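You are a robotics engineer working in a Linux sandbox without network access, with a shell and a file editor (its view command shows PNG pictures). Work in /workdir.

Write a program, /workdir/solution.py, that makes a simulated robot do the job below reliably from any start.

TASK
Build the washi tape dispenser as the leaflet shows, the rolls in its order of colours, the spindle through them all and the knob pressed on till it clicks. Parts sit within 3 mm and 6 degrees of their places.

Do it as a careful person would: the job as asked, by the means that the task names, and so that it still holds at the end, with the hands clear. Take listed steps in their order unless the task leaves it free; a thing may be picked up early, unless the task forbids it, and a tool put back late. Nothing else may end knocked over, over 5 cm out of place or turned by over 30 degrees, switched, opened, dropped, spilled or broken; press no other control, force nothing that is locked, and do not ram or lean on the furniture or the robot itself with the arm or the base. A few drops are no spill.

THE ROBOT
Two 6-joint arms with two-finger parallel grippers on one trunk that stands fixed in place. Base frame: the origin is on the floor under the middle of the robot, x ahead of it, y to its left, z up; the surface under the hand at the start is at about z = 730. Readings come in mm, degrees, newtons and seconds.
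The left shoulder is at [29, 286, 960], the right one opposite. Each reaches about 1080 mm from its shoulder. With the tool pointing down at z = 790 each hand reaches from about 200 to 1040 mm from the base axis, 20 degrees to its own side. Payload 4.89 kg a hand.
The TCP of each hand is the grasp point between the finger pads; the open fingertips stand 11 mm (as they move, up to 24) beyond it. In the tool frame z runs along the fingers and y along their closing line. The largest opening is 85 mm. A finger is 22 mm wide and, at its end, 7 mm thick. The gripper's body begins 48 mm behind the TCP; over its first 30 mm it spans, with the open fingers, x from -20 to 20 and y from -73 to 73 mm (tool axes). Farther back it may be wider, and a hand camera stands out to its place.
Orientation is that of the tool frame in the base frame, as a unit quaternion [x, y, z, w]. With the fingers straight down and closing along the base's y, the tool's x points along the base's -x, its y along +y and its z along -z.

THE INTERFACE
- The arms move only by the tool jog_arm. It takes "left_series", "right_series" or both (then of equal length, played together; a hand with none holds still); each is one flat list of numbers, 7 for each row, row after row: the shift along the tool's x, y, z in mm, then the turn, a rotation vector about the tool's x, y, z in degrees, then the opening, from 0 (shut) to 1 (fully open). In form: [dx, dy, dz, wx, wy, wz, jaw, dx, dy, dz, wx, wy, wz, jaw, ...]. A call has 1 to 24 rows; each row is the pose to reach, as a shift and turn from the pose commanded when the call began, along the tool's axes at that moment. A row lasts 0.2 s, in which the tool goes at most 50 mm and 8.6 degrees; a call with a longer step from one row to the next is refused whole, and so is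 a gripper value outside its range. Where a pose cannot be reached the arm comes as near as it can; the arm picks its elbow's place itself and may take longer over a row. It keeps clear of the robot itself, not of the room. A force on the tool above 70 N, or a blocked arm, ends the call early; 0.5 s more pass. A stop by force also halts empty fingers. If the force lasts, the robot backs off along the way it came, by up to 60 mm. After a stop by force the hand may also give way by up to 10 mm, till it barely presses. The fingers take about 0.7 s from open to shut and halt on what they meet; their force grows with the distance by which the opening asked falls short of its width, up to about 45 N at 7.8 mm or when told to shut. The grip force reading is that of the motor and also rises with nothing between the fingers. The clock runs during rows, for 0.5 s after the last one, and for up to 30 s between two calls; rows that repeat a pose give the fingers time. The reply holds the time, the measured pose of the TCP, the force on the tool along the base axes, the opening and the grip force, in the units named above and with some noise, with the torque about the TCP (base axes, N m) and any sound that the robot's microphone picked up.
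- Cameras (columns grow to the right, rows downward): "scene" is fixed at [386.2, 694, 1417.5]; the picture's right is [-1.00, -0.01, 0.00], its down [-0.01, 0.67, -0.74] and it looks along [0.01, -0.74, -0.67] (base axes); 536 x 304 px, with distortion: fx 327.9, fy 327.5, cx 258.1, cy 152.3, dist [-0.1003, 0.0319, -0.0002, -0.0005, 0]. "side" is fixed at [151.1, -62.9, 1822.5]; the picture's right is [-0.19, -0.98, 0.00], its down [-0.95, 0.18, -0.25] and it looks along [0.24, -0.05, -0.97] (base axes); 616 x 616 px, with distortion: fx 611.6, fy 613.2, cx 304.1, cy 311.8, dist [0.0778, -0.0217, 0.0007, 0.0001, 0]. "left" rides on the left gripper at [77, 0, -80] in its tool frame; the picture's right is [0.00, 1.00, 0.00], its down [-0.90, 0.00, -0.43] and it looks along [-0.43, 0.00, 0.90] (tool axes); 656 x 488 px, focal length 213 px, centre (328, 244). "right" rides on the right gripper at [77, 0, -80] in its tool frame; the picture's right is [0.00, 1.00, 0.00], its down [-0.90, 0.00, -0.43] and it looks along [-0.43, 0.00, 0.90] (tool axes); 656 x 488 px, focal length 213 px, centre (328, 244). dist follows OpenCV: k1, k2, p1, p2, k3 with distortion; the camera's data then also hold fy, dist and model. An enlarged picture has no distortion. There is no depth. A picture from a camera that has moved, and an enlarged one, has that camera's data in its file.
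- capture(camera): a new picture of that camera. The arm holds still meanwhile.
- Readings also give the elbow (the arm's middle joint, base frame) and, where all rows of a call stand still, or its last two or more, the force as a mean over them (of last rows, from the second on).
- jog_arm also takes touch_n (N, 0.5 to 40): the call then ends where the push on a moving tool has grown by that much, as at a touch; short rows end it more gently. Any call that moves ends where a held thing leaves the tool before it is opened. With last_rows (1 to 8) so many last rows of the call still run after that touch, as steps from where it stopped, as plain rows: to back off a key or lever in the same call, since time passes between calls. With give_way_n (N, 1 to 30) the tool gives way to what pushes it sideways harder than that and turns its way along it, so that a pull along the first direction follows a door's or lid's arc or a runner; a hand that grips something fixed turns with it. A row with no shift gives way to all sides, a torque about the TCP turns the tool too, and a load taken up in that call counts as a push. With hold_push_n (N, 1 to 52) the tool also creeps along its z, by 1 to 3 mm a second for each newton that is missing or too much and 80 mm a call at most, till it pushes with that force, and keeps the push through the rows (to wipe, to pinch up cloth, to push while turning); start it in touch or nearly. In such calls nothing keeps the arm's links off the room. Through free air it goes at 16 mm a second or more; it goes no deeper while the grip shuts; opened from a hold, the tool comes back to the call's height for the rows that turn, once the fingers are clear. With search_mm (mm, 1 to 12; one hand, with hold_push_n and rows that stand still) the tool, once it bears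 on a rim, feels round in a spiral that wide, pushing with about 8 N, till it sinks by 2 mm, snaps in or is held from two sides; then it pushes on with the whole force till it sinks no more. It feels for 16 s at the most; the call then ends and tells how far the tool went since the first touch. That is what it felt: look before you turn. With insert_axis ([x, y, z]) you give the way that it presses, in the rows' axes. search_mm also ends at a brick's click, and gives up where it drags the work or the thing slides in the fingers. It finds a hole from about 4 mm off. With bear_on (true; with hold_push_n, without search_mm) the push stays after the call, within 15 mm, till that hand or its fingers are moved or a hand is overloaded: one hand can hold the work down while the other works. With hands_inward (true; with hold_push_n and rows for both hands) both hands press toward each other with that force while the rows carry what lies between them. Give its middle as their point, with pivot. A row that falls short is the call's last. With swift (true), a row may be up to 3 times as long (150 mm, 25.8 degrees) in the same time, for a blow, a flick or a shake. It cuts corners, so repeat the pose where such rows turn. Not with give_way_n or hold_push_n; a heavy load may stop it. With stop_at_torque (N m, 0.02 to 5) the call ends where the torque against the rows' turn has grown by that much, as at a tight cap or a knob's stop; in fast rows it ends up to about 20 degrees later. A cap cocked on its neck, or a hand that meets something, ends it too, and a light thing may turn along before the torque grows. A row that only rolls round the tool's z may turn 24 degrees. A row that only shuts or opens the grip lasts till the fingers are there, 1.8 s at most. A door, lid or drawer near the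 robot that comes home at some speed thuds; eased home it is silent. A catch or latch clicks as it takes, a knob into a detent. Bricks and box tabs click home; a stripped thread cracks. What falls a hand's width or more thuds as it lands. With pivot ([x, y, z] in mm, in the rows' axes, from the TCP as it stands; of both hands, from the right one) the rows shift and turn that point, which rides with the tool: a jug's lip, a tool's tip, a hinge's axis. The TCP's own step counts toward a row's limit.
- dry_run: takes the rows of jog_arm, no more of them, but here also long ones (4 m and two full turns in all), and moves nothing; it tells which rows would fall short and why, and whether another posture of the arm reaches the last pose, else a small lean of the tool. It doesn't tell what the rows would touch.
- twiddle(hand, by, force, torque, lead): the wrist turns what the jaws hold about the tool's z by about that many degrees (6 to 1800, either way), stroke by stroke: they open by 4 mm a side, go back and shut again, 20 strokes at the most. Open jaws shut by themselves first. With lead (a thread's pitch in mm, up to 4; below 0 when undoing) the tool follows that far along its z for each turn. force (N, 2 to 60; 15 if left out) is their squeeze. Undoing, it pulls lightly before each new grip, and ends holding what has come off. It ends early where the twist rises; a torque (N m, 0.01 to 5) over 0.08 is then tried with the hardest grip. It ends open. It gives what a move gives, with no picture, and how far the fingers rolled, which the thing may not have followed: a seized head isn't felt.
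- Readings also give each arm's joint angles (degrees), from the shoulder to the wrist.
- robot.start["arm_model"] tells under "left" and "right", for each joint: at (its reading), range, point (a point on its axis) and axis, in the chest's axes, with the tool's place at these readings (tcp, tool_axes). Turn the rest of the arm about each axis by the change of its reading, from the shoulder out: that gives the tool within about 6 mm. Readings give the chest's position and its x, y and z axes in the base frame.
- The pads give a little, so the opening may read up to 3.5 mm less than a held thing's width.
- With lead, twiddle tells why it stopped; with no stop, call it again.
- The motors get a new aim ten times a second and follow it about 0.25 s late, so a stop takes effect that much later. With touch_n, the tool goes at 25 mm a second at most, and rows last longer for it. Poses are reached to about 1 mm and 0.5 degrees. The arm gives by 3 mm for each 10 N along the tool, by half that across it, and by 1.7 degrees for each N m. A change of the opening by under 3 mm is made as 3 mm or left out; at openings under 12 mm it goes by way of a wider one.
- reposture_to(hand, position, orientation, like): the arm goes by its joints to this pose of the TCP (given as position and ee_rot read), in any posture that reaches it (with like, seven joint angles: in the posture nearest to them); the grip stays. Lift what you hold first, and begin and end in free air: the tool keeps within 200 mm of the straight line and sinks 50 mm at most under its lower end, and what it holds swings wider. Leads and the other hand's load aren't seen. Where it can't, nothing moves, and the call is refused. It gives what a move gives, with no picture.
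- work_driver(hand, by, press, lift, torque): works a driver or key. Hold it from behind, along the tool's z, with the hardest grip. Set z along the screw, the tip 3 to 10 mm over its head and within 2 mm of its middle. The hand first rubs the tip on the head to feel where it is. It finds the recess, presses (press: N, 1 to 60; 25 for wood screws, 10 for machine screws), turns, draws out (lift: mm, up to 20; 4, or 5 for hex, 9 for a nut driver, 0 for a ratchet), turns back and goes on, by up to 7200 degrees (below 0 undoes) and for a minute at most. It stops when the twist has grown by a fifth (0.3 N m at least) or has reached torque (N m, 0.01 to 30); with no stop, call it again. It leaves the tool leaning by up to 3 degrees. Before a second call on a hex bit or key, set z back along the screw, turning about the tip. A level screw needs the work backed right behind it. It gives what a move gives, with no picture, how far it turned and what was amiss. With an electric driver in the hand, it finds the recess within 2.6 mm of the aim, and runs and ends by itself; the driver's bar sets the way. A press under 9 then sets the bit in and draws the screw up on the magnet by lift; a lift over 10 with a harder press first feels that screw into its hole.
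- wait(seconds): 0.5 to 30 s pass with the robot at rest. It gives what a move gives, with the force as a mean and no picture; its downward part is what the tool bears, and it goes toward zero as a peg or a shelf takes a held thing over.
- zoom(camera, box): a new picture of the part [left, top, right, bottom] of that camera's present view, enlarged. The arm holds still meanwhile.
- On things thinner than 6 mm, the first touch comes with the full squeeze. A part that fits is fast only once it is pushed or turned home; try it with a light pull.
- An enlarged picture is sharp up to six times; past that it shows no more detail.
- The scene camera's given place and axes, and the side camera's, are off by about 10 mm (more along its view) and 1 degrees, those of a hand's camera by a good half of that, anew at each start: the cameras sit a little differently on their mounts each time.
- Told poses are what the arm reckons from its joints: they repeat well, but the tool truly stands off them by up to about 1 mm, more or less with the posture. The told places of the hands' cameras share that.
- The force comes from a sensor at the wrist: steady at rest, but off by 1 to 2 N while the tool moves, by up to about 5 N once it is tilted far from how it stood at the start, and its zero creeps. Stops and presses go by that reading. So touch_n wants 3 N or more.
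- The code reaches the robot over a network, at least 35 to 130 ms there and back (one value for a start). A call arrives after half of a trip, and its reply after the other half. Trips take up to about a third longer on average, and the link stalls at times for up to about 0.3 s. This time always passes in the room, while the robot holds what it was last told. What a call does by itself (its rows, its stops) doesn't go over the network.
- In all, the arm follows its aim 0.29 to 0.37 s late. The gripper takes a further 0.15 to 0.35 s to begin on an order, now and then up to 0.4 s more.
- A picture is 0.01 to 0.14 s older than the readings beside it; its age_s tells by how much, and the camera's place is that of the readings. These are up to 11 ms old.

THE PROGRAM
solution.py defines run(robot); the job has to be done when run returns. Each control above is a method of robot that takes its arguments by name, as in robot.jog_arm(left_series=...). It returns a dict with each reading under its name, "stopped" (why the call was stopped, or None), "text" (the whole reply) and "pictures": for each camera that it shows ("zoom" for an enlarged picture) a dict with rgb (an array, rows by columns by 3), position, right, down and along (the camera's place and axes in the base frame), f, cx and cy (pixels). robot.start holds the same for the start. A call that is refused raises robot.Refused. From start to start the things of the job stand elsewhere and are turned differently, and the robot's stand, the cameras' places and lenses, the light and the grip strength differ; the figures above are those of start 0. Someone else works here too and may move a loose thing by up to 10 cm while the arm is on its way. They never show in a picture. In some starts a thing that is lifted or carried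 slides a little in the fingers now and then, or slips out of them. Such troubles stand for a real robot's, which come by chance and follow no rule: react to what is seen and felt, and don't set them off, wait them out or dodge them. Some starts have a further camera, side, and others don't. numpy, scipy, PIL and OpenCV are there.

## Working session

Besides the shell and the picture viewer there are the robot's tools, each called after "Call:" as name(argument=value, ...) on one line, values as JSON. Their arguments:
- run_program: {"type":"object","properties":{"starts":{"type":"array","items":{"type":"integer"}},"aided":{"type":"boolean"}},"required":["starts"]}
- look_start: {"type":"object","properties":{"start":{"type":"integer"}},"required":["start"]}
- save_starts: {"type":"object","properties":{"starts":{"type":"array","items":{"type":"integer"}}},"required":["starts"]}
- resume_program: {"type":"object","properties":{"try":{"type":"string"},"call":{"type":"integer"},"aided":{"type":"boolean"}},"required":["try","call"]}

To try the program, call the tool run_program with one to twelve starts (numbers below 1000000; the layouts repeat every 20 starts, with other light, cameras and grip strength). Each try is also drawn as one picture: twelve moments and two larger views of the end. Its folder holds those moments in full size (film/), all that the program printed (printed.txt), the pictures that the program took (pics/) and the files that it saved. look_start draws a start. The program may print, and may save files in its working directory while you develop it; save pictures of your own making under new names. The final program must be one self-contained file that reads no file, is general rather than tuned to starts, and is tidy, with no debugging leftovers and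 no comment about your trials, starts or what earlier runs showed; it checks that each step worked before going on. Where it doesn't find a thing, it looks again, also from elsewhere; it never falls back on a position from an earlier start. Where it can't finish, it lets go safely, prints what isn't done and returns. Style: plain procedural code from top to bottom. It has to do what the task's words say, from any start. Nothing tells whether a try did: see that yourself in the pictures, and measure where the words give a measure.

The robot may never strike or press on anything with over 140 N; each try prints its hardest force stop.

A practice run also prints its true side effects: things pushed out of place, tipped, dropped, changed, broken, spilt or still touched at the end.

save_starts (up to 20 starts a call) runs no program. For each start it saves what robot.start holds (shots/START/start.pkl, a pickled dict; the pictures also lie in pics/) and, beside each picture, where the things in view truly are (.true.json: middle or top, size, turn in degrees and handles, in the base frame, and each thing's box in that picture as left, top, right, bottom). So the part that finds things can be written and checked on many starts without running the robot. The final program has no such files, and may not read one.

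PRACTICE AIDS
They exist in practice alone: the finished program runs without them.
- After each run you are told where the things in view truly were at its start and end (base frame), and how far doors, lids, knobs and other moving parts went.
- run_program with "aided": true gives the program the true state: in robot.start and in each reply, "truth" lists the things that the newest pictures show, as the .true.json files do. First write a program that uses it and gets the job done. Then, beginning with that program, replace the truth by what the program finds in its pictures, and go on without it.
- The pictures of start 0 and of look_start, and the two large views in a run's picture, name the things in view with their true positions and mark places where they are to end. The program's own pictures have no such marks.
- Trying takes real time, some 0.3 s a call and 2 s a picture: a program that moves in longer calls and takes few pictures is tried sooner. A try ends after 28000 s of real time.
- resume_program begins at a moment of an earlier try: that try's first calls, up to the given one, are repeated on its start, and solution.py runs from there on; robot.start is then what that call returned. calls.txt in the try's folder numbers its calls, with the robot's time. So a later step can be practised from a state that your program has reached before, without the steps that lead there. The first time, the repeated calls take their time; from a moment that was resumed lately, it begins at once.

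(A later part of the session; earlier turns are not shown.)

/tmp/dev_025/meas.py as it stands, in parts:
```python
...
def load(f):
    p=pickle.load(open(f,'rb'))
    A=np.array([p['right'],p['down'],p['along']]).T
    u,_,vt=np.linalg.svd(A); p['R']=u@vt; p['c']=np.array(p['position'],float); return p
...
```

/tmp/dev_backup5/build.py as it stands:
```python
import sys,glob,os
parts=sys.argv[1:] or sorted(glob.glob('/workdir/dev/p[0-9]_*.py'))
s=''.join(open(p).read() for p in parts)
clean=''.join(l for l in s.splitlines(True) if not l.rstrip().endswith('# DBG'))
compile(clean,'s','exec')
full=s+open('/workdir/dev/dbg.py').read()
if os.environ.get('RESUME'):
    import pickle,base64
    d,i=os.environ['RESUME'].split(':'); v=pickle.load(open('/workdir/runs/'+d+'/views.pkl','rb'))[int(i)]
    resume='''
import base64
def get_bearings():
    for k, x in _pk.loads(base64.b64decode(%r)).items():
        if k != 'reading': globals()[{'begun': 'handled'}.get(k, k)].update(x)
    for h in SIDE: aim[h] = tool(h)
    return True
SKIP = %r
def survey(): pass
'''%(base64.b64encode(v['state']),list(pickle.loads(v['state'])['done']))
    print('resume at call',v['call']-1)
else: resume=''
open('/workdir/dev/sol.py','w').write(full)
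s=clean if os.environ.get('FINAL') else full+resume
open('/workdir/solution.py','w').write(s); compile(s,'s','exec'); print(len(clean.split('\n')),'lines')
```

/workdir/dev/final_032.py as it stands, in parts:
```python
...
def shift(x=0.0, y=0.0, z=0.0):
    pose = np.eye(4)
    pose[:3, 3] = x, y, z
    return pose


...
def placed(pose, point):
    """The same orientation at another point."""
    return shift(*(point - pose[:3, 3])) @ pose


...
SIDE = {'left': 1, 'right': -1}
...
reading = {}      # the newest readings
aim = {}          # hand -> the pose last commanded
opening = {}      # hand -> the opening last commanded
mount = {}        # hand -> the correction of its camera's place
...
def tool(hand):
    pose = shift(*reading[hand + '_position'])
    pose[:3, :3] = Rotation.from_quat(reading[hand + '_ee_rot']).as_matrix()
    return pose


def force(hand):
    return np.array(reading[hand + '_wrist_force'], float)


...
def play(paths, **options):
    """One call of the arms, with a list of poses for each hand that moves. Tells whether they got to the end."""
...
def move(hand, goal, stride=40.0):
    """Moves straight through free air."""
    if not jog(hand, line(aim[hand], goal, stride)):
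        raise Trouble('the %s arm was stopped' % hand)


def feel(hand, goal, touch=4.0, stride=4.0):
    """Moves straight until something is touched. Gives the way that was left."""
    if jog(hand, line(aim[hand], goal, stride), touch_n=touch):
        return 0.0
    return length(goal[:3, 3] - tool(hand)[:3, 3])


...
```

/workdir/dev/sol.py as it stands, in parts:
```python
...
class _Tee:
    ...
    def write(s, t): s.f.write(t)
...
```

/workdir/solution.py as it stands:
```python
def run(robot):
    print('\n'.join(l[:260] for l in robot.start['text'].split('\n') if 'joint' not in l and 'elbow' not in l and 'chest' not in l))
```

```bash
cd /workdir; python3 - <<'E'
import pickle,glob
for f in sorted(glob.glob('runs/*/log.pkl')):
    try: L=pickle.load(open(f,'rb'))
    except Exception as e: continue
    idx=[i for i,(n,kw,rep) in enumerate(L) if 'so far' in rep.get('text','')]
    if idx:
        print(f,len(L),len(idx),idx[:6])
        for i in idx[:3]:
            n,kw,rep=L[i]
            print('    ',i,{k:v for k,v in kw.items() if not k.endswith('series') and k!='insert_axis'},[l[:140] for l in rep['text'].split('\n') if 'stop' in l])
E
```

```text
runs/011_start1/log.pkl 9 1 [8]
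     8 {} ['stops so far: 1', 'stopped in row 11 (right hand): the arm was blocked; the commanded pose is now the measured one']
runs/011_start2/log.pkl 9 1 [8]
     8 {} ['stops so far: 1', 'stopped in row 11 (right hand): the arm was blocked (forearm on something outside); the commanded pose is now the measured one']
runs/011_start5/log.pkl 9 1 [8]
     8 {} ['stops so far: 1', 'stopped in row 10 (right hand): the arm was blocked (forearm on something outside); the commanded pose is now the measured one']
runs/011_start7/log.pkl 9 1 [8]
     8 {} ['stops so far: 1', 'stopped in row 11 (right hand): the arm was blocked; the commanded pose is now the measured one']
runs/017_start2/log.pkl 452 185 [194, 196, 198, 199, 200, 201]
     194 {} ['stops so far: 1', 'stopped in row 11 (right hand): the arm was blocked; the commanded pose is now the measured one']
     196 {} ['stops so far: 2', 'stopped in row 5 (right hand): the arm was blocked (forearm on something outside); the commanded pose is now the measured one']
     198 {} ['stops so far: 2']
runs/017_start5/log.pkl 1076 115 [896, 897, 899, 900, 901, 902]
     896 {'touch_n': 4.0} ['stops so far: 1, the hardest at 178 N', 'stopped in row 4 (right hand): the force on the tool passed its limit at 178 N (the readings are from after the stop); the commanded pose is']
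     897 {} ['stops so far: 2, the hardest at 178 N', 'stopped in row 1 (right hand): the force on the tool passed its limit at 170 N (the readings are from after the stop); the commanded pose is']
     899 {} ['stops so far: 2, the hardest at 178 N']
runs/027_start17/log.pkl 276 1 [275]
     275 {} ['stops so far: 1, the hardest at 99 N', 'stopped in row 4 (left hand): the force on the tool passed its limit at 99 N (the readings are from after the stop) (hand on the other arm);']
runs/033_start84/log.pkl 558 1 [557]
     557 {'hold_push_n': 8, 'search_mm': 3} ['stops so far: 1, the hardest at 70 N', 'stopped in row 2 (left hand): the force on the tool passed its limit at 70 N (the readings are from after the stop); the commanded pose is n']
```

Call:
resume_program(try="032_start84", call=460)

```text
start 84: the program ran to its end; ended at 726 s after 0 calls; force stops 0; side effects: none; picture: runs/035_start84/film.png
truly, at the start (base frame, mm): white cheek middle [470.0, 200.0, 766.0], turned 0.0 degrees; white cheek middle [390.0, 200.0, 766.0], turned 0.0 degrees; pink washi roll middle [351.0, -391.0, 745.0], turned 80.0 degrees; orange washi roll middle [483.0, -185.0, 745.0], turned 97.0 degrees; yellow washi roll middle [382.0, -214.0, 745.0], turned 41.0 degrees; green washi roll middle [611.0, -186.0, 745.0], turned -13.0 degrees; teal washi roll middle [315.0, 32.0, 743.0], turned -17.0 degrees; blue washi roll middle [574.0, -360.0, 745.0], turned -158.0 degrees; purple washi roll middle [314.0, -317.0, 743.0], turned -40.0 degrees; wooden spindle middle [595.0, -16.0, 756.0], turned -49.0 degrees; gold front bar middle [524.0, 219.0, 744.0], turned 95.0 degrees; wooden back rail middle [577.0, 347.0, 746.0], turned 93.0 degrees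; red end knob middle [595.0, 149.0, 746.0], turned 174.0 degrees; shut purple tin middle [600.0, 480.0, 740.0], turned -78.0 degrees; shut green tin middle [707.0, 475.0, 740.0], turned -85.0 degrees; dispenser base middle [465.0, -20.0, 752.0], turned -90.0 degrees
truly, at the end (base frame, mm): white cheek middle [465.0, 57.0, 774.0], turned 90.0 degrees; white cheek middle [465.0, -96.0, 774.0], turned 90.0 degrees; pink washi roll middle [465.0, 38.0, 779.0], turned 0.0 degrees; orange washi roll middle [465.0, 20.0, 779.0], turned 0.0 degrees; yellow washi roll middle [465.0, 0.0, 779.0], turned 0.0 degrees; green washi roll middle [465.0, -19.0, 779.0], turned 0.0 degrees; teal washi roll middle [465.0, -39.0, 779.0], turned 0.0 degrees; blue washi roll middle [465.0, -58.0, 779.0], turned 180.0 degrees; purple washi roll middle [465.0, -78.0, 779.0], turned 0.0 degrees; wooden spindle middle [465.0, -25.0, 779.0], turned 0.0 degrees; gold front bar middle [524.0, 219.0, 744.0], turned 95.0 degrees; wooden back rail middle [577.0, 347.0, 746.0], turned 93.0 degrees; red end knob middle [595.0, 149.0, 746.0], turned 174.0 degrees; dispenser base middle [465.0, -19.0, 752.0], turned -90.0 degrees; green project board middle [485.0, -20.0, 738.0], turned -90.0 degrees; dispenser leaflet middle [791.0, -20.0, 863.0], turned -94.0 degrees
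every row is in reach
```

Call:
resume_program(try="032_start84", call=511)

```text
start 84: the program ran to its end; ended at 802 s after 0 calls; force stops 1, the hardest at 154 N; side effects: none; picture: runs/036_start84/film.png
truly, at the start (base frame, mm): white cheek middle [470.0, 200.0, 766.0], turned 0.0 degrees; white cheek middle [390.0, 200.0, 766.0], turned 0.0 degrees; pink washi roll middle [351.0, -391.0, 745.0], turned 80.0 degrees; orange washi roll middle [483.0, -185.0, 745.0], turned 97.0 degrees; yellow washi roll middle [382.0, -214.0, 745.0], turned 41.0 degrees; green washi roll middle [611.0, -186.0, 745.0], turned -13.0 degrees; teal washi roll middle [315.0, 32.0, 743.0], turned -17.0 degrees; blue washi roll middle [574.0, -360.0, 745.0], turned -158.0 degrees; purple washi roll middle [314.0, -317.0, 743.0], turned -40.0 degrees; wooden spindle middle [595.0, -16.0, 756.0], turned -49.0 degrees; gold front bar middle [524.0, 219.0, 744.0], turned 95.0 degrees; wooden back rail middle [577.0, 347.0, 746.0], turned 93.0 degrees; red end knob middle [595.0, 149.0, 746.0], turned 174.0 degrees; shut purple tin middle [600.0, 480.0, 740.0], turned -78.0 degrees; shut green tin middle [707.0, 475.0, 740.0], turned -85.0 degrees; dispenser base middle [465.0, -20.0, 752.0], turned -90.0 degrees
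truly, at the end (base frame, mm): white cheek middle [464.0, 56.0, 774.0], turned 90.0 degrees; white cheek middle [465.0, -96.0, 774.0], turned 90.0 degrees; pink washi roll middle [464.0, 38.0, 779.0], turned 1.0 degrees; orange washi roll middle [464.0, 19.0, 779.0], turned 0.0 degrees; yellow washi roll middle [464.0, 0.0, 779.0], turned 0.0 degrees; green washi roll middle [464.0, -20.0, 779.0], turned 0.0 degrees; teal washi roll middle [464.0, -40.0, 779.0], turned 0.0 degrees; blue washi roll middle [464.0, -59.0, 779.0], turned -180.0 degrees; purple washi roll middle [464.0, -79.0, 779.0], turned 0.0 degrees; wooden spindle middle [465.0, -24.0, 779.0], turned 0.0 degrees; gold front bar middle [524.0, 219.0, 744.0], turned 95.0 degrees; wooden back rail middle [577.0, 347.0, 746.0], turned 93.0 degrees; red end knob middle [464.0, 68.0, 779.0], turned -180.0 degrees; dispenser base middle [464.0, -20.0, 752.0], turned -90.0 degrees; green project board middle [485.0, -20.0, 738.0], turned -90.0 degrees; dispenser leaflet middle [791.0, -20.0, 863.0], turned -94.0 degrees
time: 801.5
left_position: [464.1, 129.1, 803.8]
left_ee_rot: [-0.597, 0.598, -0.379, -0.378]
left_wrist_force: [-1.0, 2.4, -1.7]
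left_torque: [-0.66, -0.07, 0.09]
left_width: 45.6
left_finger_force: 0.1
right_position: [464.9, -152.6, 799.3]
right_ee_rot: [0.703, 0.7, 0.089, -0.09]
right_wrist_force: [0.0, 0.1, 1.0]
right_torque: [-0.04, 0.01, 0.0]
right_width: 0.0
right_finger_force: 32.8
stops so far: 1, the hardest at 154 N
```

Call:
resume_program(try="032_start84", call=495)

```text
start 84: the program ran to its end; ended at 780 s after 0 calls; force stops 1, the hardest at 154 N; side effects: wd spindle is still touched; wd knob is still touched; picture: runs/037_start84/film.png
truly, at the start (base frame, mm): white cheek middle [470.0, 200.0, 766.0], turned 0.0 degrees; white cheek middle [390.0, 200.0, 766.0], turned 0.0 degrees; pink washi roll middle [351.0, -391.0, 745.0], turned 80.0 degrees; orange washi roll middle [483.0, -185.0, 745.0], turned 97.0 degrees; yellow washi roll middle [382.0, -214.0, 745.0], turned 41.0 degrees; green washi roll middle [611.0, -186.0, 745.0], turned -13.0 degrees; teal washi roll middle [315.0, 32.0, 743.0], turned -17.0 degrees; blue washi roll middle [574.0, -360.0, 745.0], turned -158.0 degrees; purple washi roll middle [314.0, -317.0, 743.0], turned -40.0 degrees; wooden spindle middle [595.0, -16.0, 756.0], turned -49.0 degrees; gold front bar middle [524.0, 219.0, 744.0], turned 95.0 degrees; wooden back rail middle [577.0, 347.0, 746.0], turned 93.0 degrees; red end knob middle [595.0, 149.0, 746.0], turned 174.0 degrees; shut purple tin middle [600.0, 480.0, 740.0], turned -78.0 degrees; shut green tin middle [707.0, 475.0, 740.0], turned -85.0 degrees; dispenser base middle [465.0, -20.0, 752.0], turned -90.0 degrees
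truly, at the end (base frame, mm): white cheek middle [465.0, 56.0, 774.0], turned 90.0 degrees; white cheek middle [465.0, -96.0, 774.0], turned 90.0 degrees; pink washi roll middle [464.0, 38.0, 779.0], turned 2.0 degrees; orange washi roll middle [464.0, 19.0, 779.0], turned 0.0 degrees; yellow washi roll middle [464.0, 0.0, 779.0], turned 0.0 degrees; green washi roll middle [464.0, -20.0, 779.0], turned 0.0 degrees; teal washi roll middle [464.0, -40.0, 779.0], turned 0.0 degrees; blue washi roll middle [464.0, -59.0, 779.0], turned -180.0 degrees; purple washi roll middle [464.0, -78.0, 779.0], turned 0.0 degrees; wooden spindle middle [465.0, -25.0, 779.0], turned 0.0 degrees; gold front bar middle [524.0, 219.0, 744.0], turned 95.0 degrees; wooden back rail middle [577.0, 347.0, 746.0], turned 93.0 degrees; red end knob middle [465.0, 76.0, 783.0], turned -178.0 degrees; dispenser base middle [464.0, -20.0, 752.0], turned -90.0 degrees; green project board middle [485.0, -20.0, 738.0], turned -90.0 degrees; dispenser leaflet middle [791.0, -20.0, 863.0], turned -94.0 degrees
time: 779.7
left_position: [464.7, 98.2, 789.2]
left_ee_rot: [-0.597, 0.599, -0.378, -0.378]
left_wrist_force: [-0.5, 3.0, -1.1]
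left_torque: [-0.58, 0.01, 0.03]
left_width: 34.0
left_finger_force: 40.3
right_position: [464.9, -134.1, 799.2]
right_ee_rot: [0.703, 0.7, 0.089, -0.09]
right_wrist_force: [-0.7, -0.8, 1.8]
right_torque: [0.02, -0.11, -0.03]
right_width: 0.0
right_finger_force: 30.7
stops so far: 1, the hardest at 154 N
stopped in row 8 (left hand): the force on the tool changed by as much as was asked; the commanded pose now lies on the row's line, as far along as the tool got
```

Call:
resume_program(try="032_start84", call=490)

```text
start 84: the program ran to its end; ended at 773 s after 0 calls; force stops 1, the hardest at 154 N; side effects: wd knob is still touched; picture: runs/038_start84/film.png
truly, at the start (base frame, mm): white cheek middle [470.0, 200.0, 766.0], turned 0.0 degrees; white cheek middle [390.0, 200.0, 766.0], turned 0.0 degrees; pink washi roll middle [351.0, -391.0, 745.0], turned 80.0 degrees; orange washi roll middle [483.0, -185.0, 745.0], turned 97.0 degrees; yellow washi roll middle [382.0, -214.0, 745.0], turned 41.0 degrees; green washi roll middle [611.0, -186.0, 745.0], turned -13.0 degrees; teal washi roll middle [315.0, 32.0, 743.0], turned -17.0 degrees; blue washi roll middle [574.0, -360.0, 745.0], turned -158.0 degrees; purple washi roll middle [314.0, -317.0, 743.0], turned -40.0 degrees; wooden spindle middle [595.0, -16.0, 756.0], turned -49.0 degrees; gold front bar middle [524.0, 219.0, 744.0], turned 95.0 degrees; wooden back rail middle [577.0, 347.0, 746.0], turned 93.0 degrees; red end knob middle [595.0, 149.0, 746.0], turned 174.0 degrees; shut purple tin middle [600.0, 480.0, 740.0], turned -78.0 degrees; shut green tin middle [707.0, 475.0, 740.0], turned -85.0 degrees; dispenser base middle [465.0, -20.0, 752.0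], turned -90.0 degrees
truly, at the end (base frame, mm): white cheek middle [466.0, 52.0, 781.0], turned 90.0 degrees; white cheek middle [465.0, -98.0, 775.0], turned 90.0 degrees; pink washi roll middle [466.0, 36.0, 782.0], turned -16.0 degrees; orange washi roll middle [465.0, 17.0, 781.0], turned -5.0 degrees; yellow washi roll middle [465.0, -3.0, 780.0], turned 1.0 degrees; green washi roll middle [465.0, -20.0, 779.0], turned 1.0 degrees; teal washi roll middle [464.0, -40.0, 779.0], turned 0.0 degrees; blue washi roll middle [464.0, -59.0, 779.0], turned -180.0 degrees; purple washi roll middle [464.0, -79.0, 779.0], turned 0.0 degrees; wooden spindle middle [465.0, -27.0, 782.0], turned -11.0 degrees; gold front bar middle [524.0, 219.0, 744.0], turned 95.0 degrees; wooden back rail middle [577.0, 347.0, 746.0], turned 93.0 degrees; red end knob middle [466.0, 67.0, 787.0], turned -177.0 degrees; dispenser base middle [464.0, -20.0, 752.0], turned -90.0 degrees; green project board middle [485.0, -20.0, 738.0], turned -90.0 degrees; dispenser leaflet middle [791.0, -20.0, 863.0], turned -94.0 degrees
time: 773.0
left_position: [466.1, 88.1, 795.5]
left_ee_rot: [-0.612, 0.614, -0.353, -0.352]
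left_wrist_force: [-0.9, 3.0, -2.2]
left_torque: [-0.62, -0.05, 0.07]
left_width: 34.0
left_finger_force: 40.3
right_position: [465.8, -136.3, 799.0]
right_ee_rot: [0.703, 0.7, 0.089, -0.09]
right_wrist_force: [-0.1, -0.4, 1.2]
right_torque: [0.01, -0.02, -0.02]
right_width: 0.0
right_finger_force: 32.8
stops so far: 1, the hardest at 154 N
stopped in row 12 (left hand): the force on the tool passed its limit at 154 N (the readings are from after the stop); the commanded pose is now the measured one
```

```bash
cd /workdir
cat > /tmp/exp.py <<'E'

import pickle
np.set_printoptions(suppress=True, precision=1, linewidth=200)
def tr(rep):
    T={t['name'].split()[-1]+('L' if 'cheek' in t['name'] and t['centre'][1]>0 else ''):t for t in rep.get('truth',[])}
    return ' '.join('%s%s'%(k,T[k]['centre']) for k in ('cheekL','spindle','knob','base') if k in T)
def run(r):
    global robot
    robot=r; reading.update(r.start)
    for h in SIDE: aim[h]=tool(h); mount[h]=np.eye(4)
    opening.update(left=0,right=0)
    print(tool('left')[:3,3], tool('right')[:3,3], force('left'), reading['left_ee_rot'])
    rep=r.zoom(camera='left',box=[230,230,430,380]); print(tr(rep)); print(rep['truth'][0])
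    s=aim['left']
    for d in list(np.arange(6,14,2.0))+list(np.arange(14,19.1,0.5)):
        ok=play({'left':[shift(y=-d)@s]*3})
        rep=r.zoom(camera='left',box=[230,230,430,380])
        print(d,tool('left')[:3,3],force('left'),force('right'),reading['stopped'],heard,tr(rep))
        if not ok: break
E
cat dev/final_032.py /tmp/exp.py > solution.py
```

```text
(no output)
```

Call:
resume_program(try="032_start84", call=489, aided=true)

```text
start 84: the program ran to its end; ended at 793 s after 31 calls; force stops 0; side effects: wd spindle is still touched; wd knob is still touched; picture: runs/039_start84/film.png
truly, at the start (base frame, mm): white cheek middle [470.0, 200.0, 766.0], turned 0.0 degrees; white cheek middle [390.0, 200.0, 766.0], turned 0.0 degrees; pink washi roll middle [351.0, -391.0, 745.0], turned 80.0 degrees; orange washi roll middle [483.0, -185.0, 745.0], turned 97.0 degrees; yellow washi roll middle [382.0, -214.0, 745.0], turned 41.0 degrees; green washi roll middle [611.0, -186.0, 745.0], turned -13.0 degrees; teal washi roll middle [315.0, 32.0, 743.0], turned -17.0 degrees; blue washi roll middle [574.0, -360.0, 745.0], turned -158.0 degrees; purple washi roll middle [314.0, -317.0, 743.0], turned -40.0 degrees; wooden spindle middle [595.0, -16.0, 756.0], turned -49.0 degrees; gold front bar middle [524.0, 219.0, 744.0], turned 95.0 degrees; wooden back rail middle [577.0, 347.0, 746.0], turned 93.0 degrees; red end knob middle [595.0, 149.0, 746.0], turned 174.0 degrees; shut purple tin middle [600.0, 480.0, 740.0], turned -78.0 degrees; shut green tin middle [707.0, 475.0, 740.0], turned -85.0 degrees; dispenser base middle [465.0, -20.0, 752.0], turned -90.0 degrees
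truly, at the end (base frame, mm): white cheek middle [465.0, 54.0, 775.0], turned 90.0 degrees; white cheek middle [465.0, -96.0, 775.0], turned 90.0 degrees; pink washi roll middle [465.0, 38.0, 779.0], turned 0.0 degrees; orange washi roll middle [465.0, 19.0, 779.0], turned 0.0 degrees; yellow washi roll middle [465.0, -1.0, 779.0], turned 0.0 degrees; green washi roll middle [465.0, -20.0, 779.0], turned 0.0 degrees; teal washi roll middle [465.0, -40.0, 779.0], turned 0.0 degrees; blue washi roll middle [465.0, -58.0, 779.0], turned 180.0 degrees; purple washi roll middle [465.0, -78.0, 779.0], turned 0.0 degrees; wooden spindle middle [465.0, -26.0, 779.0], turned -2.0 degrees; gold front bar middle [524.0, 219.0, 744.0], turned 95.0 degrees; wooden back rail middle [577.0, 347.0, 746.0], turned 93.0 degrees; red end knob middle [465.0, 67.0, 781.0], turned -180.0 degrees; dispenser base middle [465.0, -20.0, 752.0], turned -90.0 degrees; green project board middle [485.0, -20.0, 738.0], turned -90.0 degrees; dispenser leaflet middle [791.0, -20.0, 863.0], turned -94.0 degrees
e[465.0, -19.0, 752.0]
8.0 [465.4  94.1 795. ] [-0.1  3.2 -1.6] [-0.6 -1.1  1.2] None set() cheekL[465.0, 57.0, 774.0] spindle[465.0, -24.0, 779.0] knob[465.0, 76.0, 781.0] base[465.0, -19.0, 752.0]
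10.0 [465.3  91.7 794.9] [-0.8  3.1 -1.3] [-0.8 -0.4  1.5] None set() cheekL[465.0, 57.0, 774.0] spindle[465.0, -24.0, 779.0] knob[465.0, 74.0, 781.0] base[465.0, -19.0, 752.0]
12.0 [464.7  89.5 794.8] [-0.1  2.4 -1.4] [-0.6 -0.2  1. ] None set() cheekL[465.0, 57.0, 774.0] spindle[465.0, -24.0, 779.0] knob[465.0, 71.0, 781.0] base[465.0, -19.0, 752.0]
14.0 [465.3  87.5 794.8] [-0.5  2.6 -1.3] [-0.9 -0.4  1.1] None set() cheekL[465.0, 57.0, 774.0] spindle[465.0, -24.0, 779.0] knob[465.0, 69.0, 780.0] base[465.0, -19.0, 752.0]
14.5 [465.3  87.6 794.8] [-0.7  2.8 -1.3] [-0.9 -0.3  1.2] None set() cheekL[465.0, 57.0, 774.0] spindle[465.0, -24.0, 779.0] knob[465.0, 69.0, 780.0] base[465.0, -19.0, 752.0]
15.0 [465.8  86.9 794.7] [-0.7  3.8 -1.4] [-1.  -1.5  1. ] None set() cheekL[465.0, 57.0, 775.0] spindle[466.0, -25.0, 779.0] knob[466.0, 69.0, 780.0] base[465.0, -19.0, 752.0]
15.5 [465.8  87.  794.8] [-0.7  3.8 -1.4] [-0.8 -1.4  1.2] None set() cheekL[465.0, 57.0, 775.0] spindle[466.0, -25.0, 779.0] knob[466.0, 69.0, 780.0] base[465.0, -19.0, 752.0]
16.0 [465.   86.5 794.8] [-1.2  5.8 -1.5] [-0.5 -2.8  1.2] None set() cheekL[465.0, 56.0, 775.0] spindle[465.0, -25.0, 779.0] knob[465.0, 68.0, 780.0] base[465.0, -19.0, 752.0]
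16.5 [465.   86.5 794.8] [-0.8  5.7 -1.4] [-0.5 -2.7  1.1] None set() cheekL[465.0, 56.0, 775.0] spindle[465.0, -25.0, 779.0] knob[465.0, 68.0, 780.0] base[465.0, -19.0, 752.0]
17.0 [464.9  86.2 794.8] [-0.1  7.  -1.3] [-0.7 -3.8  1.1] None set() cheekL[465.0, 55.0, 775.0] spindle[465.0, -25.0, 779.0] knob[465.0, 68.0, 780.0] base[465.0, -19.0, 752.0]
17.5 [465.4  86.  794.9] [-0.7  9.2 -1.5] [-0.9 -4.3  1.3] None set() cheekL[465.0, 55.0, 775.0] spindle[465.0, -26.0, 779.0] knob[465.0, 68.0, 780.0] base[465.0, -19.0, 752.0]
18.0 [465.5  85.5 795.2] [ 0.   9.8 -1.2] [-0.7 -4.6  1.1] None set() cheekL[465.0, 55.0, 775.0] spindle[465.0, -26.0, 779.0] knob[465.0, 68.0, 781.0] base[465.0, -20.0, 752.0]
18.5 [465.4  85.4 795.2] [-0.2  9.7 -1.3] [-1.  -4.8  1.3] None set() cheekL[465.0, 55.0, 775.0] spindle[465.0, -26.0, 779.0] knob[465.0, 67.0, 781.0] base[465.0, -20.0, 752.0]
19.0 [465.4  85.  795.4] [ 0.1 10.2 -1.5] [-0.5 -6.   1.2] None set() cheekL[465.0, 54.0, 775.0] spindle[465.0, -26.0, 779.0] knob[465.0, 67.0, 781.0] base[465.0, -20.0, 752.0]
```

```bash
cd /workdir; cat > /tmp/exp.py <<'E'

import pickle
np.set_printoptions(suppress=True, precision=1, linewidth=200)
def tr(rep):
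    T={t['name'].split()[-1]+('L' if 'cheek' in t['name'] and t['centre'][1]>0 else ''):t for t in rep.get('truth',[])}
    return ' '.join('%s%s'%(k,[int(v) for v in T[k]['centre']]) for k in ('cheekL','spindle','knob') if k in T)
def run(r):
    global robot
    robot=r; reading.update(r.start)
    for h in SIDE: aim[h]=tool(h); mount[h]=np.eye(4)
    opening.update(left=0,right=0)
    s=aim['left']; rng=np.random.default_rng(1); n=0
    for k in range(60):
        o=shift(rng.uniform(-.7,.7),0,rng.uniform(-2,.5))
        move('left',o@s)
        feel('left',o@shift(y=-18)@s,stride=1.5)
        st=reading['stopped']; t=tool('left')[:3,3]; f=force('left')
        if st and 'limit' in st or heard:
            print(k,o[:3,3],t,f,st[:70] if st else '',heard,tr(r.zoom(camera='left',box=[230,230,430,380]))); break
        if k%6==0: print(k,o[:3,3],t,f,st and st[11:17],tr(r.zoom(camera='left',box=[230,230,430,380])))
        move('left',o@s,5)
        feel('right',placed(aim['right'],[464.9,-131.5,799.2]),touch=8,stride=3)
E
cat dev/final_032.py /tmp/exp.py > solution.py
```

```text
(no output)
```

Call:
resume_program(try="032_start84", call=489, aided=true)

```text
start 84: the program ran to its end; ended at 1144 s after 250 calls; force stops 0; side effects: wd knob is still touched; picture: runs/040_start84/film.png
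truly, at the start (base frame, mm): white cheek middle [470.0, 200.0, 766.0], turned 0.0 degrees; white cheek middle [390.0, 200.0, 766.0], turned 0.0 degrees; pink washi roll middle [351.0, -391.0, 745.0], turned 80.0 degrees; orange washi roll middle [483.0, -185.0, 745.0], turned 97.0 degrees; yellow washi roll middle [382.0, -214.0, 745.0], turned 41.0 degrees; green washi roll middle [611.0, -186.0, 745.0], turned -13.0 degrees; teal washi roll middle [315.0, 32.0, 743.0], turned -17.0 degrees; blue washi roll middle [574.0, -360.0, 745.0], turned -158.0 degrees; purple washi roll middle [314.0, -317.0, 743.0], turned -40.0 degrees; wooden spindle middle [595.0, -16.0, 756.0], turned -49.0 degrees; gold front bar middle [524.0, 219.0, 744.0], turned 95.0 degrees; wooden back rail middle [577.0, 347.0, 746.0], turned 93.0 degrees; red end knob middle [595.0, 149.0, 746.0], turned 174.0 degrees; shut purple tin middle [600.0, 480.0, 740.0], turned -78.0 degrees; shut green tin middle [707.0, 475.0, 740.0], turned -85.0 degrees; dispenser base middle [465.0, -20.0, 752.0], turned -90.0 degrees
truly, at the end (base frame, mm): white cheek middle [465.0, 57.0, 774.0], turned 90.0 degrees; white cheek middle [465.0, -96.0, 774.0], turned 90.0 degrees; pink washi roll middle [465.0, 38.0, 779.0], turned 0.0 degrees; orange washi roll middle [465.0, 20.0, 779.0], turned 0.0 degrees; yellow washi roll middle [465.0, 0.0, 779.0], turned 0.0 degrees; green washi roll middle [465.0, -19.0, 779.0], turned 0.0 degrees; teal washi roll middle [465.0, -39.0, 779.0], turned 0.0 degrees; blue washi roll middle [465.0, -58.0, 779.0], turned 180.0 degrees; purple washi roll middle [465.0, -78.0, 779.0], turned 0.0 degrees; wooden spindle middle [465.0, -21.0, 779.0], turned 0.0 degrees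; gold front bar middle [524.0, 219.0, 744.0], turned 95.0 degrees; wooden back rail middle [577.0, 347.0, 746.0], turned 93.0 degrees; red end knob middle [465.0, 84.0, 779.0], turned -180.0 degrees; dispenser base middle [465.0, -19.0, 752.0], turned -90.0 degrees; green project board middle [485.0, -20.0, 738.0], turned -90.0 degrees; dispenser leaflet middle [791.0, -20.0, 863.0], turned -94.0 degrees
0 [0.  0.  0.4] [465.2  86.5 795.2] [-0.8  3.5 -1.1] row 13 cheekL[465, 56, 775] spindle[465, -25, 779] knob[465, 68, 781]
6 [-0.2  0.  -0. ] [464.5  96.2 795.3] [-0.8  2.6 -1. ] row 6  cheekL[465, 57, 774] spindle[465, -23, 779] knob[464, 78, 781]
12 [ 0.6  0.  -0.2] [465.4  89.  794.6] [-0.3  2.  -1.4] row 12 cheekL[465, 57, 774] spindle[465, -23, 779] knob[465, 71, 780]
18 [-0.6  0.  -0.7] [463.8  88.9 794.5] [-0.3  3.2 -1.4] row 12 cheekL[465, 58, 775] spindle[465, -23, 779] knob[464, 71, 780]
24 [-0.5  0.   0. ] [464.6  89.3 795.3] [-0.6  3.1 -1.2] row 12 cheekL[465, 57, 774] spindle[465, -22, 779] knob[465, 71, 781]
30 [-0.3  0.  -2. ] [464.2  89.3 793.2] [-0.5  3.2 -0.6] row 11 cheekL[465, 57, 774] spindle[465, -22, 779] knob[464, 71, 779]
36 [ 0.6  0.  -0.9] [465.8  88.4 794.5] [-0.7  3.4 -1.3] row 13 cheekL[465, 57, 774] spindle[466, -23, 779] knob[466, 70, 780]
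42 [ 0.5  0.  -1.8] [465.3  89.  793.1] [-0.9  3.  -0.1] row 11 cheekL[466, 57, 774] spindle[465, -23, 779] knob[465, 71, 778]
48 [-0.6  0.  -0.4] [464.4  89.1 794.5] [-0.8  2.9 -1.5] row 11 cheekL[465, 57, 774] spindle[465, -23, 779] knob[464, 71, 780]
54 [ 0.7  0.  -1.4] [465.5  88.8 793.6] [-0.3  2.9 -0.8] row 13 cheekL[465, 57, 774] spindle[465, -23, 779] knob[465, 70, 779]
```

```bash
cd /workdir
python3 - <<'E'
s=open('/tmp/exp.py').read()
a=s.index("    for k in range(60):")
s=s[:a]+'''    home=aim['right']
    for k in range(120):
        o=shift(rng.uniform(-.7,.7),0,rng.uniform(-1,.5))
        move('left',o@shift(y=-10)@s)
        feel('left',o@shift(y=-18.5)@s,stride=1.5)
        st=reading['stopped']; t=tool('left')[:3,3]; f=force('left')
        bad=st and 'limit' in st
        if bad or heard or k%12==0:
            print(k,o[:3,3],t,f,st and (st[:75] if bad else st[11:17]),heard,tr(r.zoom(camera='left',box=[230,230,430,380])))
            n+=bool(bad)
            if heard or n>2: break
        move('left',o@shift(y=-10)@s,5)
        feel('right',home,touch=8,stride=3)
'''
open('/tmp/exp.py','w').write(s)
E
cat dev/final_032.py /tmp/exp.py > solution.py; grep -n -B3 -A28 "did not get hold of the pink" runs/033_start124/trace.txt | cut -c1-150
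```

```text
31-  seated? right cheek [[0.6, 0.0, 0.0]] 0.2
32-  confirm pink 0.78 [ 352.  -390.6  745.4] tilt 2 [1.  0.4 0.4] t160 v21 c98
33-  hover pink 0.75 [ 352.  -390.7  745.4] tilt 1 [1.  0.3 0.4] t164 v22 c101
34:174 s: the fingers did not get hold of the pink
35-  confirm pink 0.67 [ 402.2 -343.   745.6] tilt 0 [1.2 0.  0.6] t176 v23 c110
36-  confirm pink 0.93 [ 402.5 -342.8  745.6] tilt 0 [1.5 0.2 0.6] t179 v24 c113
37-  seated? pink [[-67.2, -379.5, 0.0]] 90.0
38-  hover pink 0.83 [ 402.5 -342.8  744.9] tilt 0 [ 1.5  0.2 -0.1] t183 v25 c116
39-  seated? pink [[-67.3, -379.5, 0.0]] 90.0
40-  took pink right 41.6 [ 0.4  0.1  0.2 -0.1 -0.1  0.1] tilt 0
41-  held pink 0.80 [-0.  -0.7 -0. ] [-0.6 -0.5 16.9] [ 0.4  0.  16.7]
42-  meet [-3.  -0.6  0.7] [ 0.8 -0.2 -0. ]
43-  held pink 0.80 [-0.  1. -0.] [ 0.5 -0.7 15.5] [ 1.3 -0.6 13.6]
44-  base [ 0.   0.2  0.5 -0.  -0.   0. ] 0.67
45-  lower pink 0 [ 0.3 -0.2  6.1] [ 0.2 -0.5  1.7]
46-  held pink 0.79 [-0.   0.2 -0. ] [ 0.  -0.8 15.8] [ 0.5 -0.7 15.5]
47-  base [-0.   0.1  0.2 -0.   0.   0. ] 0.59
48-  lower pink 0.6 [0.4 0.1 6.1] [ 0.1 -1.   0.8]
49-  held pink 0.80 [0.  0.6 0. ] [ 0.  -0.6 15.6] [ 0.  -0.8 15.8]
50-  base [ 0.1  0.2  0.2 -0.   0.   0. ] 0.59
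51-  lower pink -0.6 [0.3 0.3 6.1] [-0.2 -1.   1.2]
52-  held pink 0.78 [ 0. -0.  0.] [-0.2 -0.6 15.8] [ 0.  -0.6 15.6]
53-  base [ 0.1  0.1  0.3 -0.  -0.  -0. ] 0.63
54-  lower pink 1.2 [-0.1 -0.2  6.1] [ 0.2 -1.   1.4]
55-  held pink 0.80 [-0.   0.1 -0. ] [-0.2 -1.  15.8] [-0.2 -0.6 15.8]
56-  base [-0.1  0.   0.3 -0.  -0.  -0. ] 0.57
57-  lower pink -1.2 [-0.4  0.2  5.8] [ 1.1 -0.8  1.9]
58-  held pink 0.80 [0.  0.  0.1] [-0.1 -0.5 15.5] [-0.2 -1.  15.8]
59-  base [ 0.2  0.1  0.3 -0.   0.  -0. ] 0.62
60-  lower pink 1.7999999999999998 [ 0.5 -0.3  5.7] [ 0.1 -1.   1. ]
61-  held pink 0.80 [-0.   1.2  0. ] [-0.2 -0.8 15.3] [-0.1 -0.5 15.5]
62-  base [ 0.  -0.   0.3 -0.  -0.  -0. ] 0.59
```

Call:
resume_program(try="032_start84", call=489, aided=true)

```text
start 84: the program ran to its end; ended at 1370 s after 490 calls; force stops 0; side effects: wd knob is still touched; picture: runs/041_start84/film.png
truly, at the start (base frame, mm): white cheek middle [470.0, 200.0, 766.0], turned 0.0 degrees; white cheek middle [390.0, 200.0, 766.0], turned 0.0 degrees; pink washi roll middle [351.0, -391.0, 745.0], turned 80.0 degrees; orange washi roll middle [483.0, -185.0, 745.0], turned 97.0 degrees; yellow washi roll middle [382.0, -214.0, 745.0], turned 41.0 degrees; green washi roll middle [611.0, -186.0, 745.0], turned -13.0 degrees; teal washi roll middle [315.0, 32.0, 743.0], turned -17.0 degrees; blue washi roll middle [574.0, -360.0, 745.0], turned -158.0 degrees; purple washi roll middle [314.0, -317.0, 743.0], turned -40.0 degrees; wooden spindle middle [595.0, -16.0, 756.0], turned -49.0 degrees; gold front bar middle [524.0, 219.0, 744.0], turned 95.0 degrees; wooden back rail middle [577.0, 347.0, 746.0], turned 93.0 degrees; red end knob middle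 [595.0, 149.0, 746.0], turned 174.0 degrees; shut purple tin middle [600.0, 480.0, 740.0], turned -78.0 degrees; shut green tin middle [707.0, 475.0, 740.0], turned -85.0 degrees; dispenser base middle [465.0, -20.0, 752.0], turned -90.0 degrees
truly, at the end (base frame, mm): white cheek middle [466.0, 56.0, 774.0], turned 90.0 degrees; white cheek middle [466.0, -97.0, 774.0], turned 90.0 degrees; pink washi roll middle [465.0, 38.0, 779.0], turned 0.0 degrees; orange washi roll middle [465.0, 19.0, 779.0], turned 0.0 degrees; yellow washi roll middle [465.0, -1.0, 779.0], turned 0.0 degrees; green washi roll middle [465.0, -20.0, 779.0], turned 0.0 degrees; teal washi roll middle [465.0, -40.0, 779.0], turned 0.0 degrees; blue washi roll middle [465.0, -58.0, 779.0], turned -180.0 degrees; purple washi roll middle [465.0, -78.0, 779.0], turned 0.0 degrees; wooden spindle middle [466.0, -24.0, 779.0], turned 0.0 degrees; gold front bar middle [524.0, 219.0, 744.0], turned 95.0 degrees; wooden back rail middle [577.0, 347.0, 746.0], turned 93.0 degrees; red end knob middle [466.0, 73.0, 780.0], turned -180.0 degrees; dispenser base middle [465.0, -20.0, 752.0], turned -90.0 degrees; green project board middle [485.0, -20.0, 738.0], turned -90.0 degrees; dispenser leaflet middle [791.0, -20.0, 863.0], turned -94.0 degrees
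0 [0.  0.  0.4] [465.1  86.2 794.9] [-0.5  3.4 -1.7] row 6  set() cheekL[465, 56, 775] spindle[465, -25, 779] knob[465, 68, 781]
12 [0.6 0.  0.1] [465.5  86.9 795.3] [ 0.   3.5 -1. ] row 6  set() cheekL[466, 55, 775] spindle[466, -24, 780] knob[466, 69, 781]
24 [-0.5  0.   0.2] [464.2  86.5 795.4] [-0.6  3.1 -1.3] row 6  set() cheekL[465, 55, 775] spindle[465, -25, 779] knob[464, 68, 781]
36 [ 0.6  0.  -0.4] [465.6  86.5 795.1] [-0.7  3.2 -1.5] row 6  set() cheekL[466, 56, 775] spindle[466, -25, 779] knob[466, 68, 781]
48 [-0.6  0.  -0.1] [465.1  87.5 794.6] [-0.6  3.4 -1.4] row 6  set() cheekL[465, 56, 774] spindle[465, -25, 779] knob[465, 69, 780]
60 [0.1 0.  0.3] [465.   86.6 796. ] [-0.3  2.8 -1.6] row 6  set() cheekL[465, 55, 775] spindle[465, -25, 780] knob[465, 68, 781]
72 [0.  0.  0.2] [465.   86.1 795.7] [-0.7  3.4 -1.5] row 6  set() cheekL[465, 56, 775] spindle[465, -26, 780] knob[465, 68, 781]
84 [-0.4  0.   0.5] [464.6  87.2 796.1] [-1.   3.3 -1.1] row 6  set() cheekL[465, 55, 775] spindle[465, -25, 780] knob[465, 69, 781]
96 [-0.2  0.   0.1] [464.3  86.8 795.1] [-0.7  2.9 -0.3] row 6  set() cheekL[465, 56, 774] spindle[465, -25, 779] knob[464, 68, 780]
108 [-0.7  0.  -0.7] [464.   87.7 795. ] [ 0.4  2.4 -1.7] row 6  set() cheekL[465, 56, 774] spindle[465, -25, 779] knob[464, 69, 780]
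```

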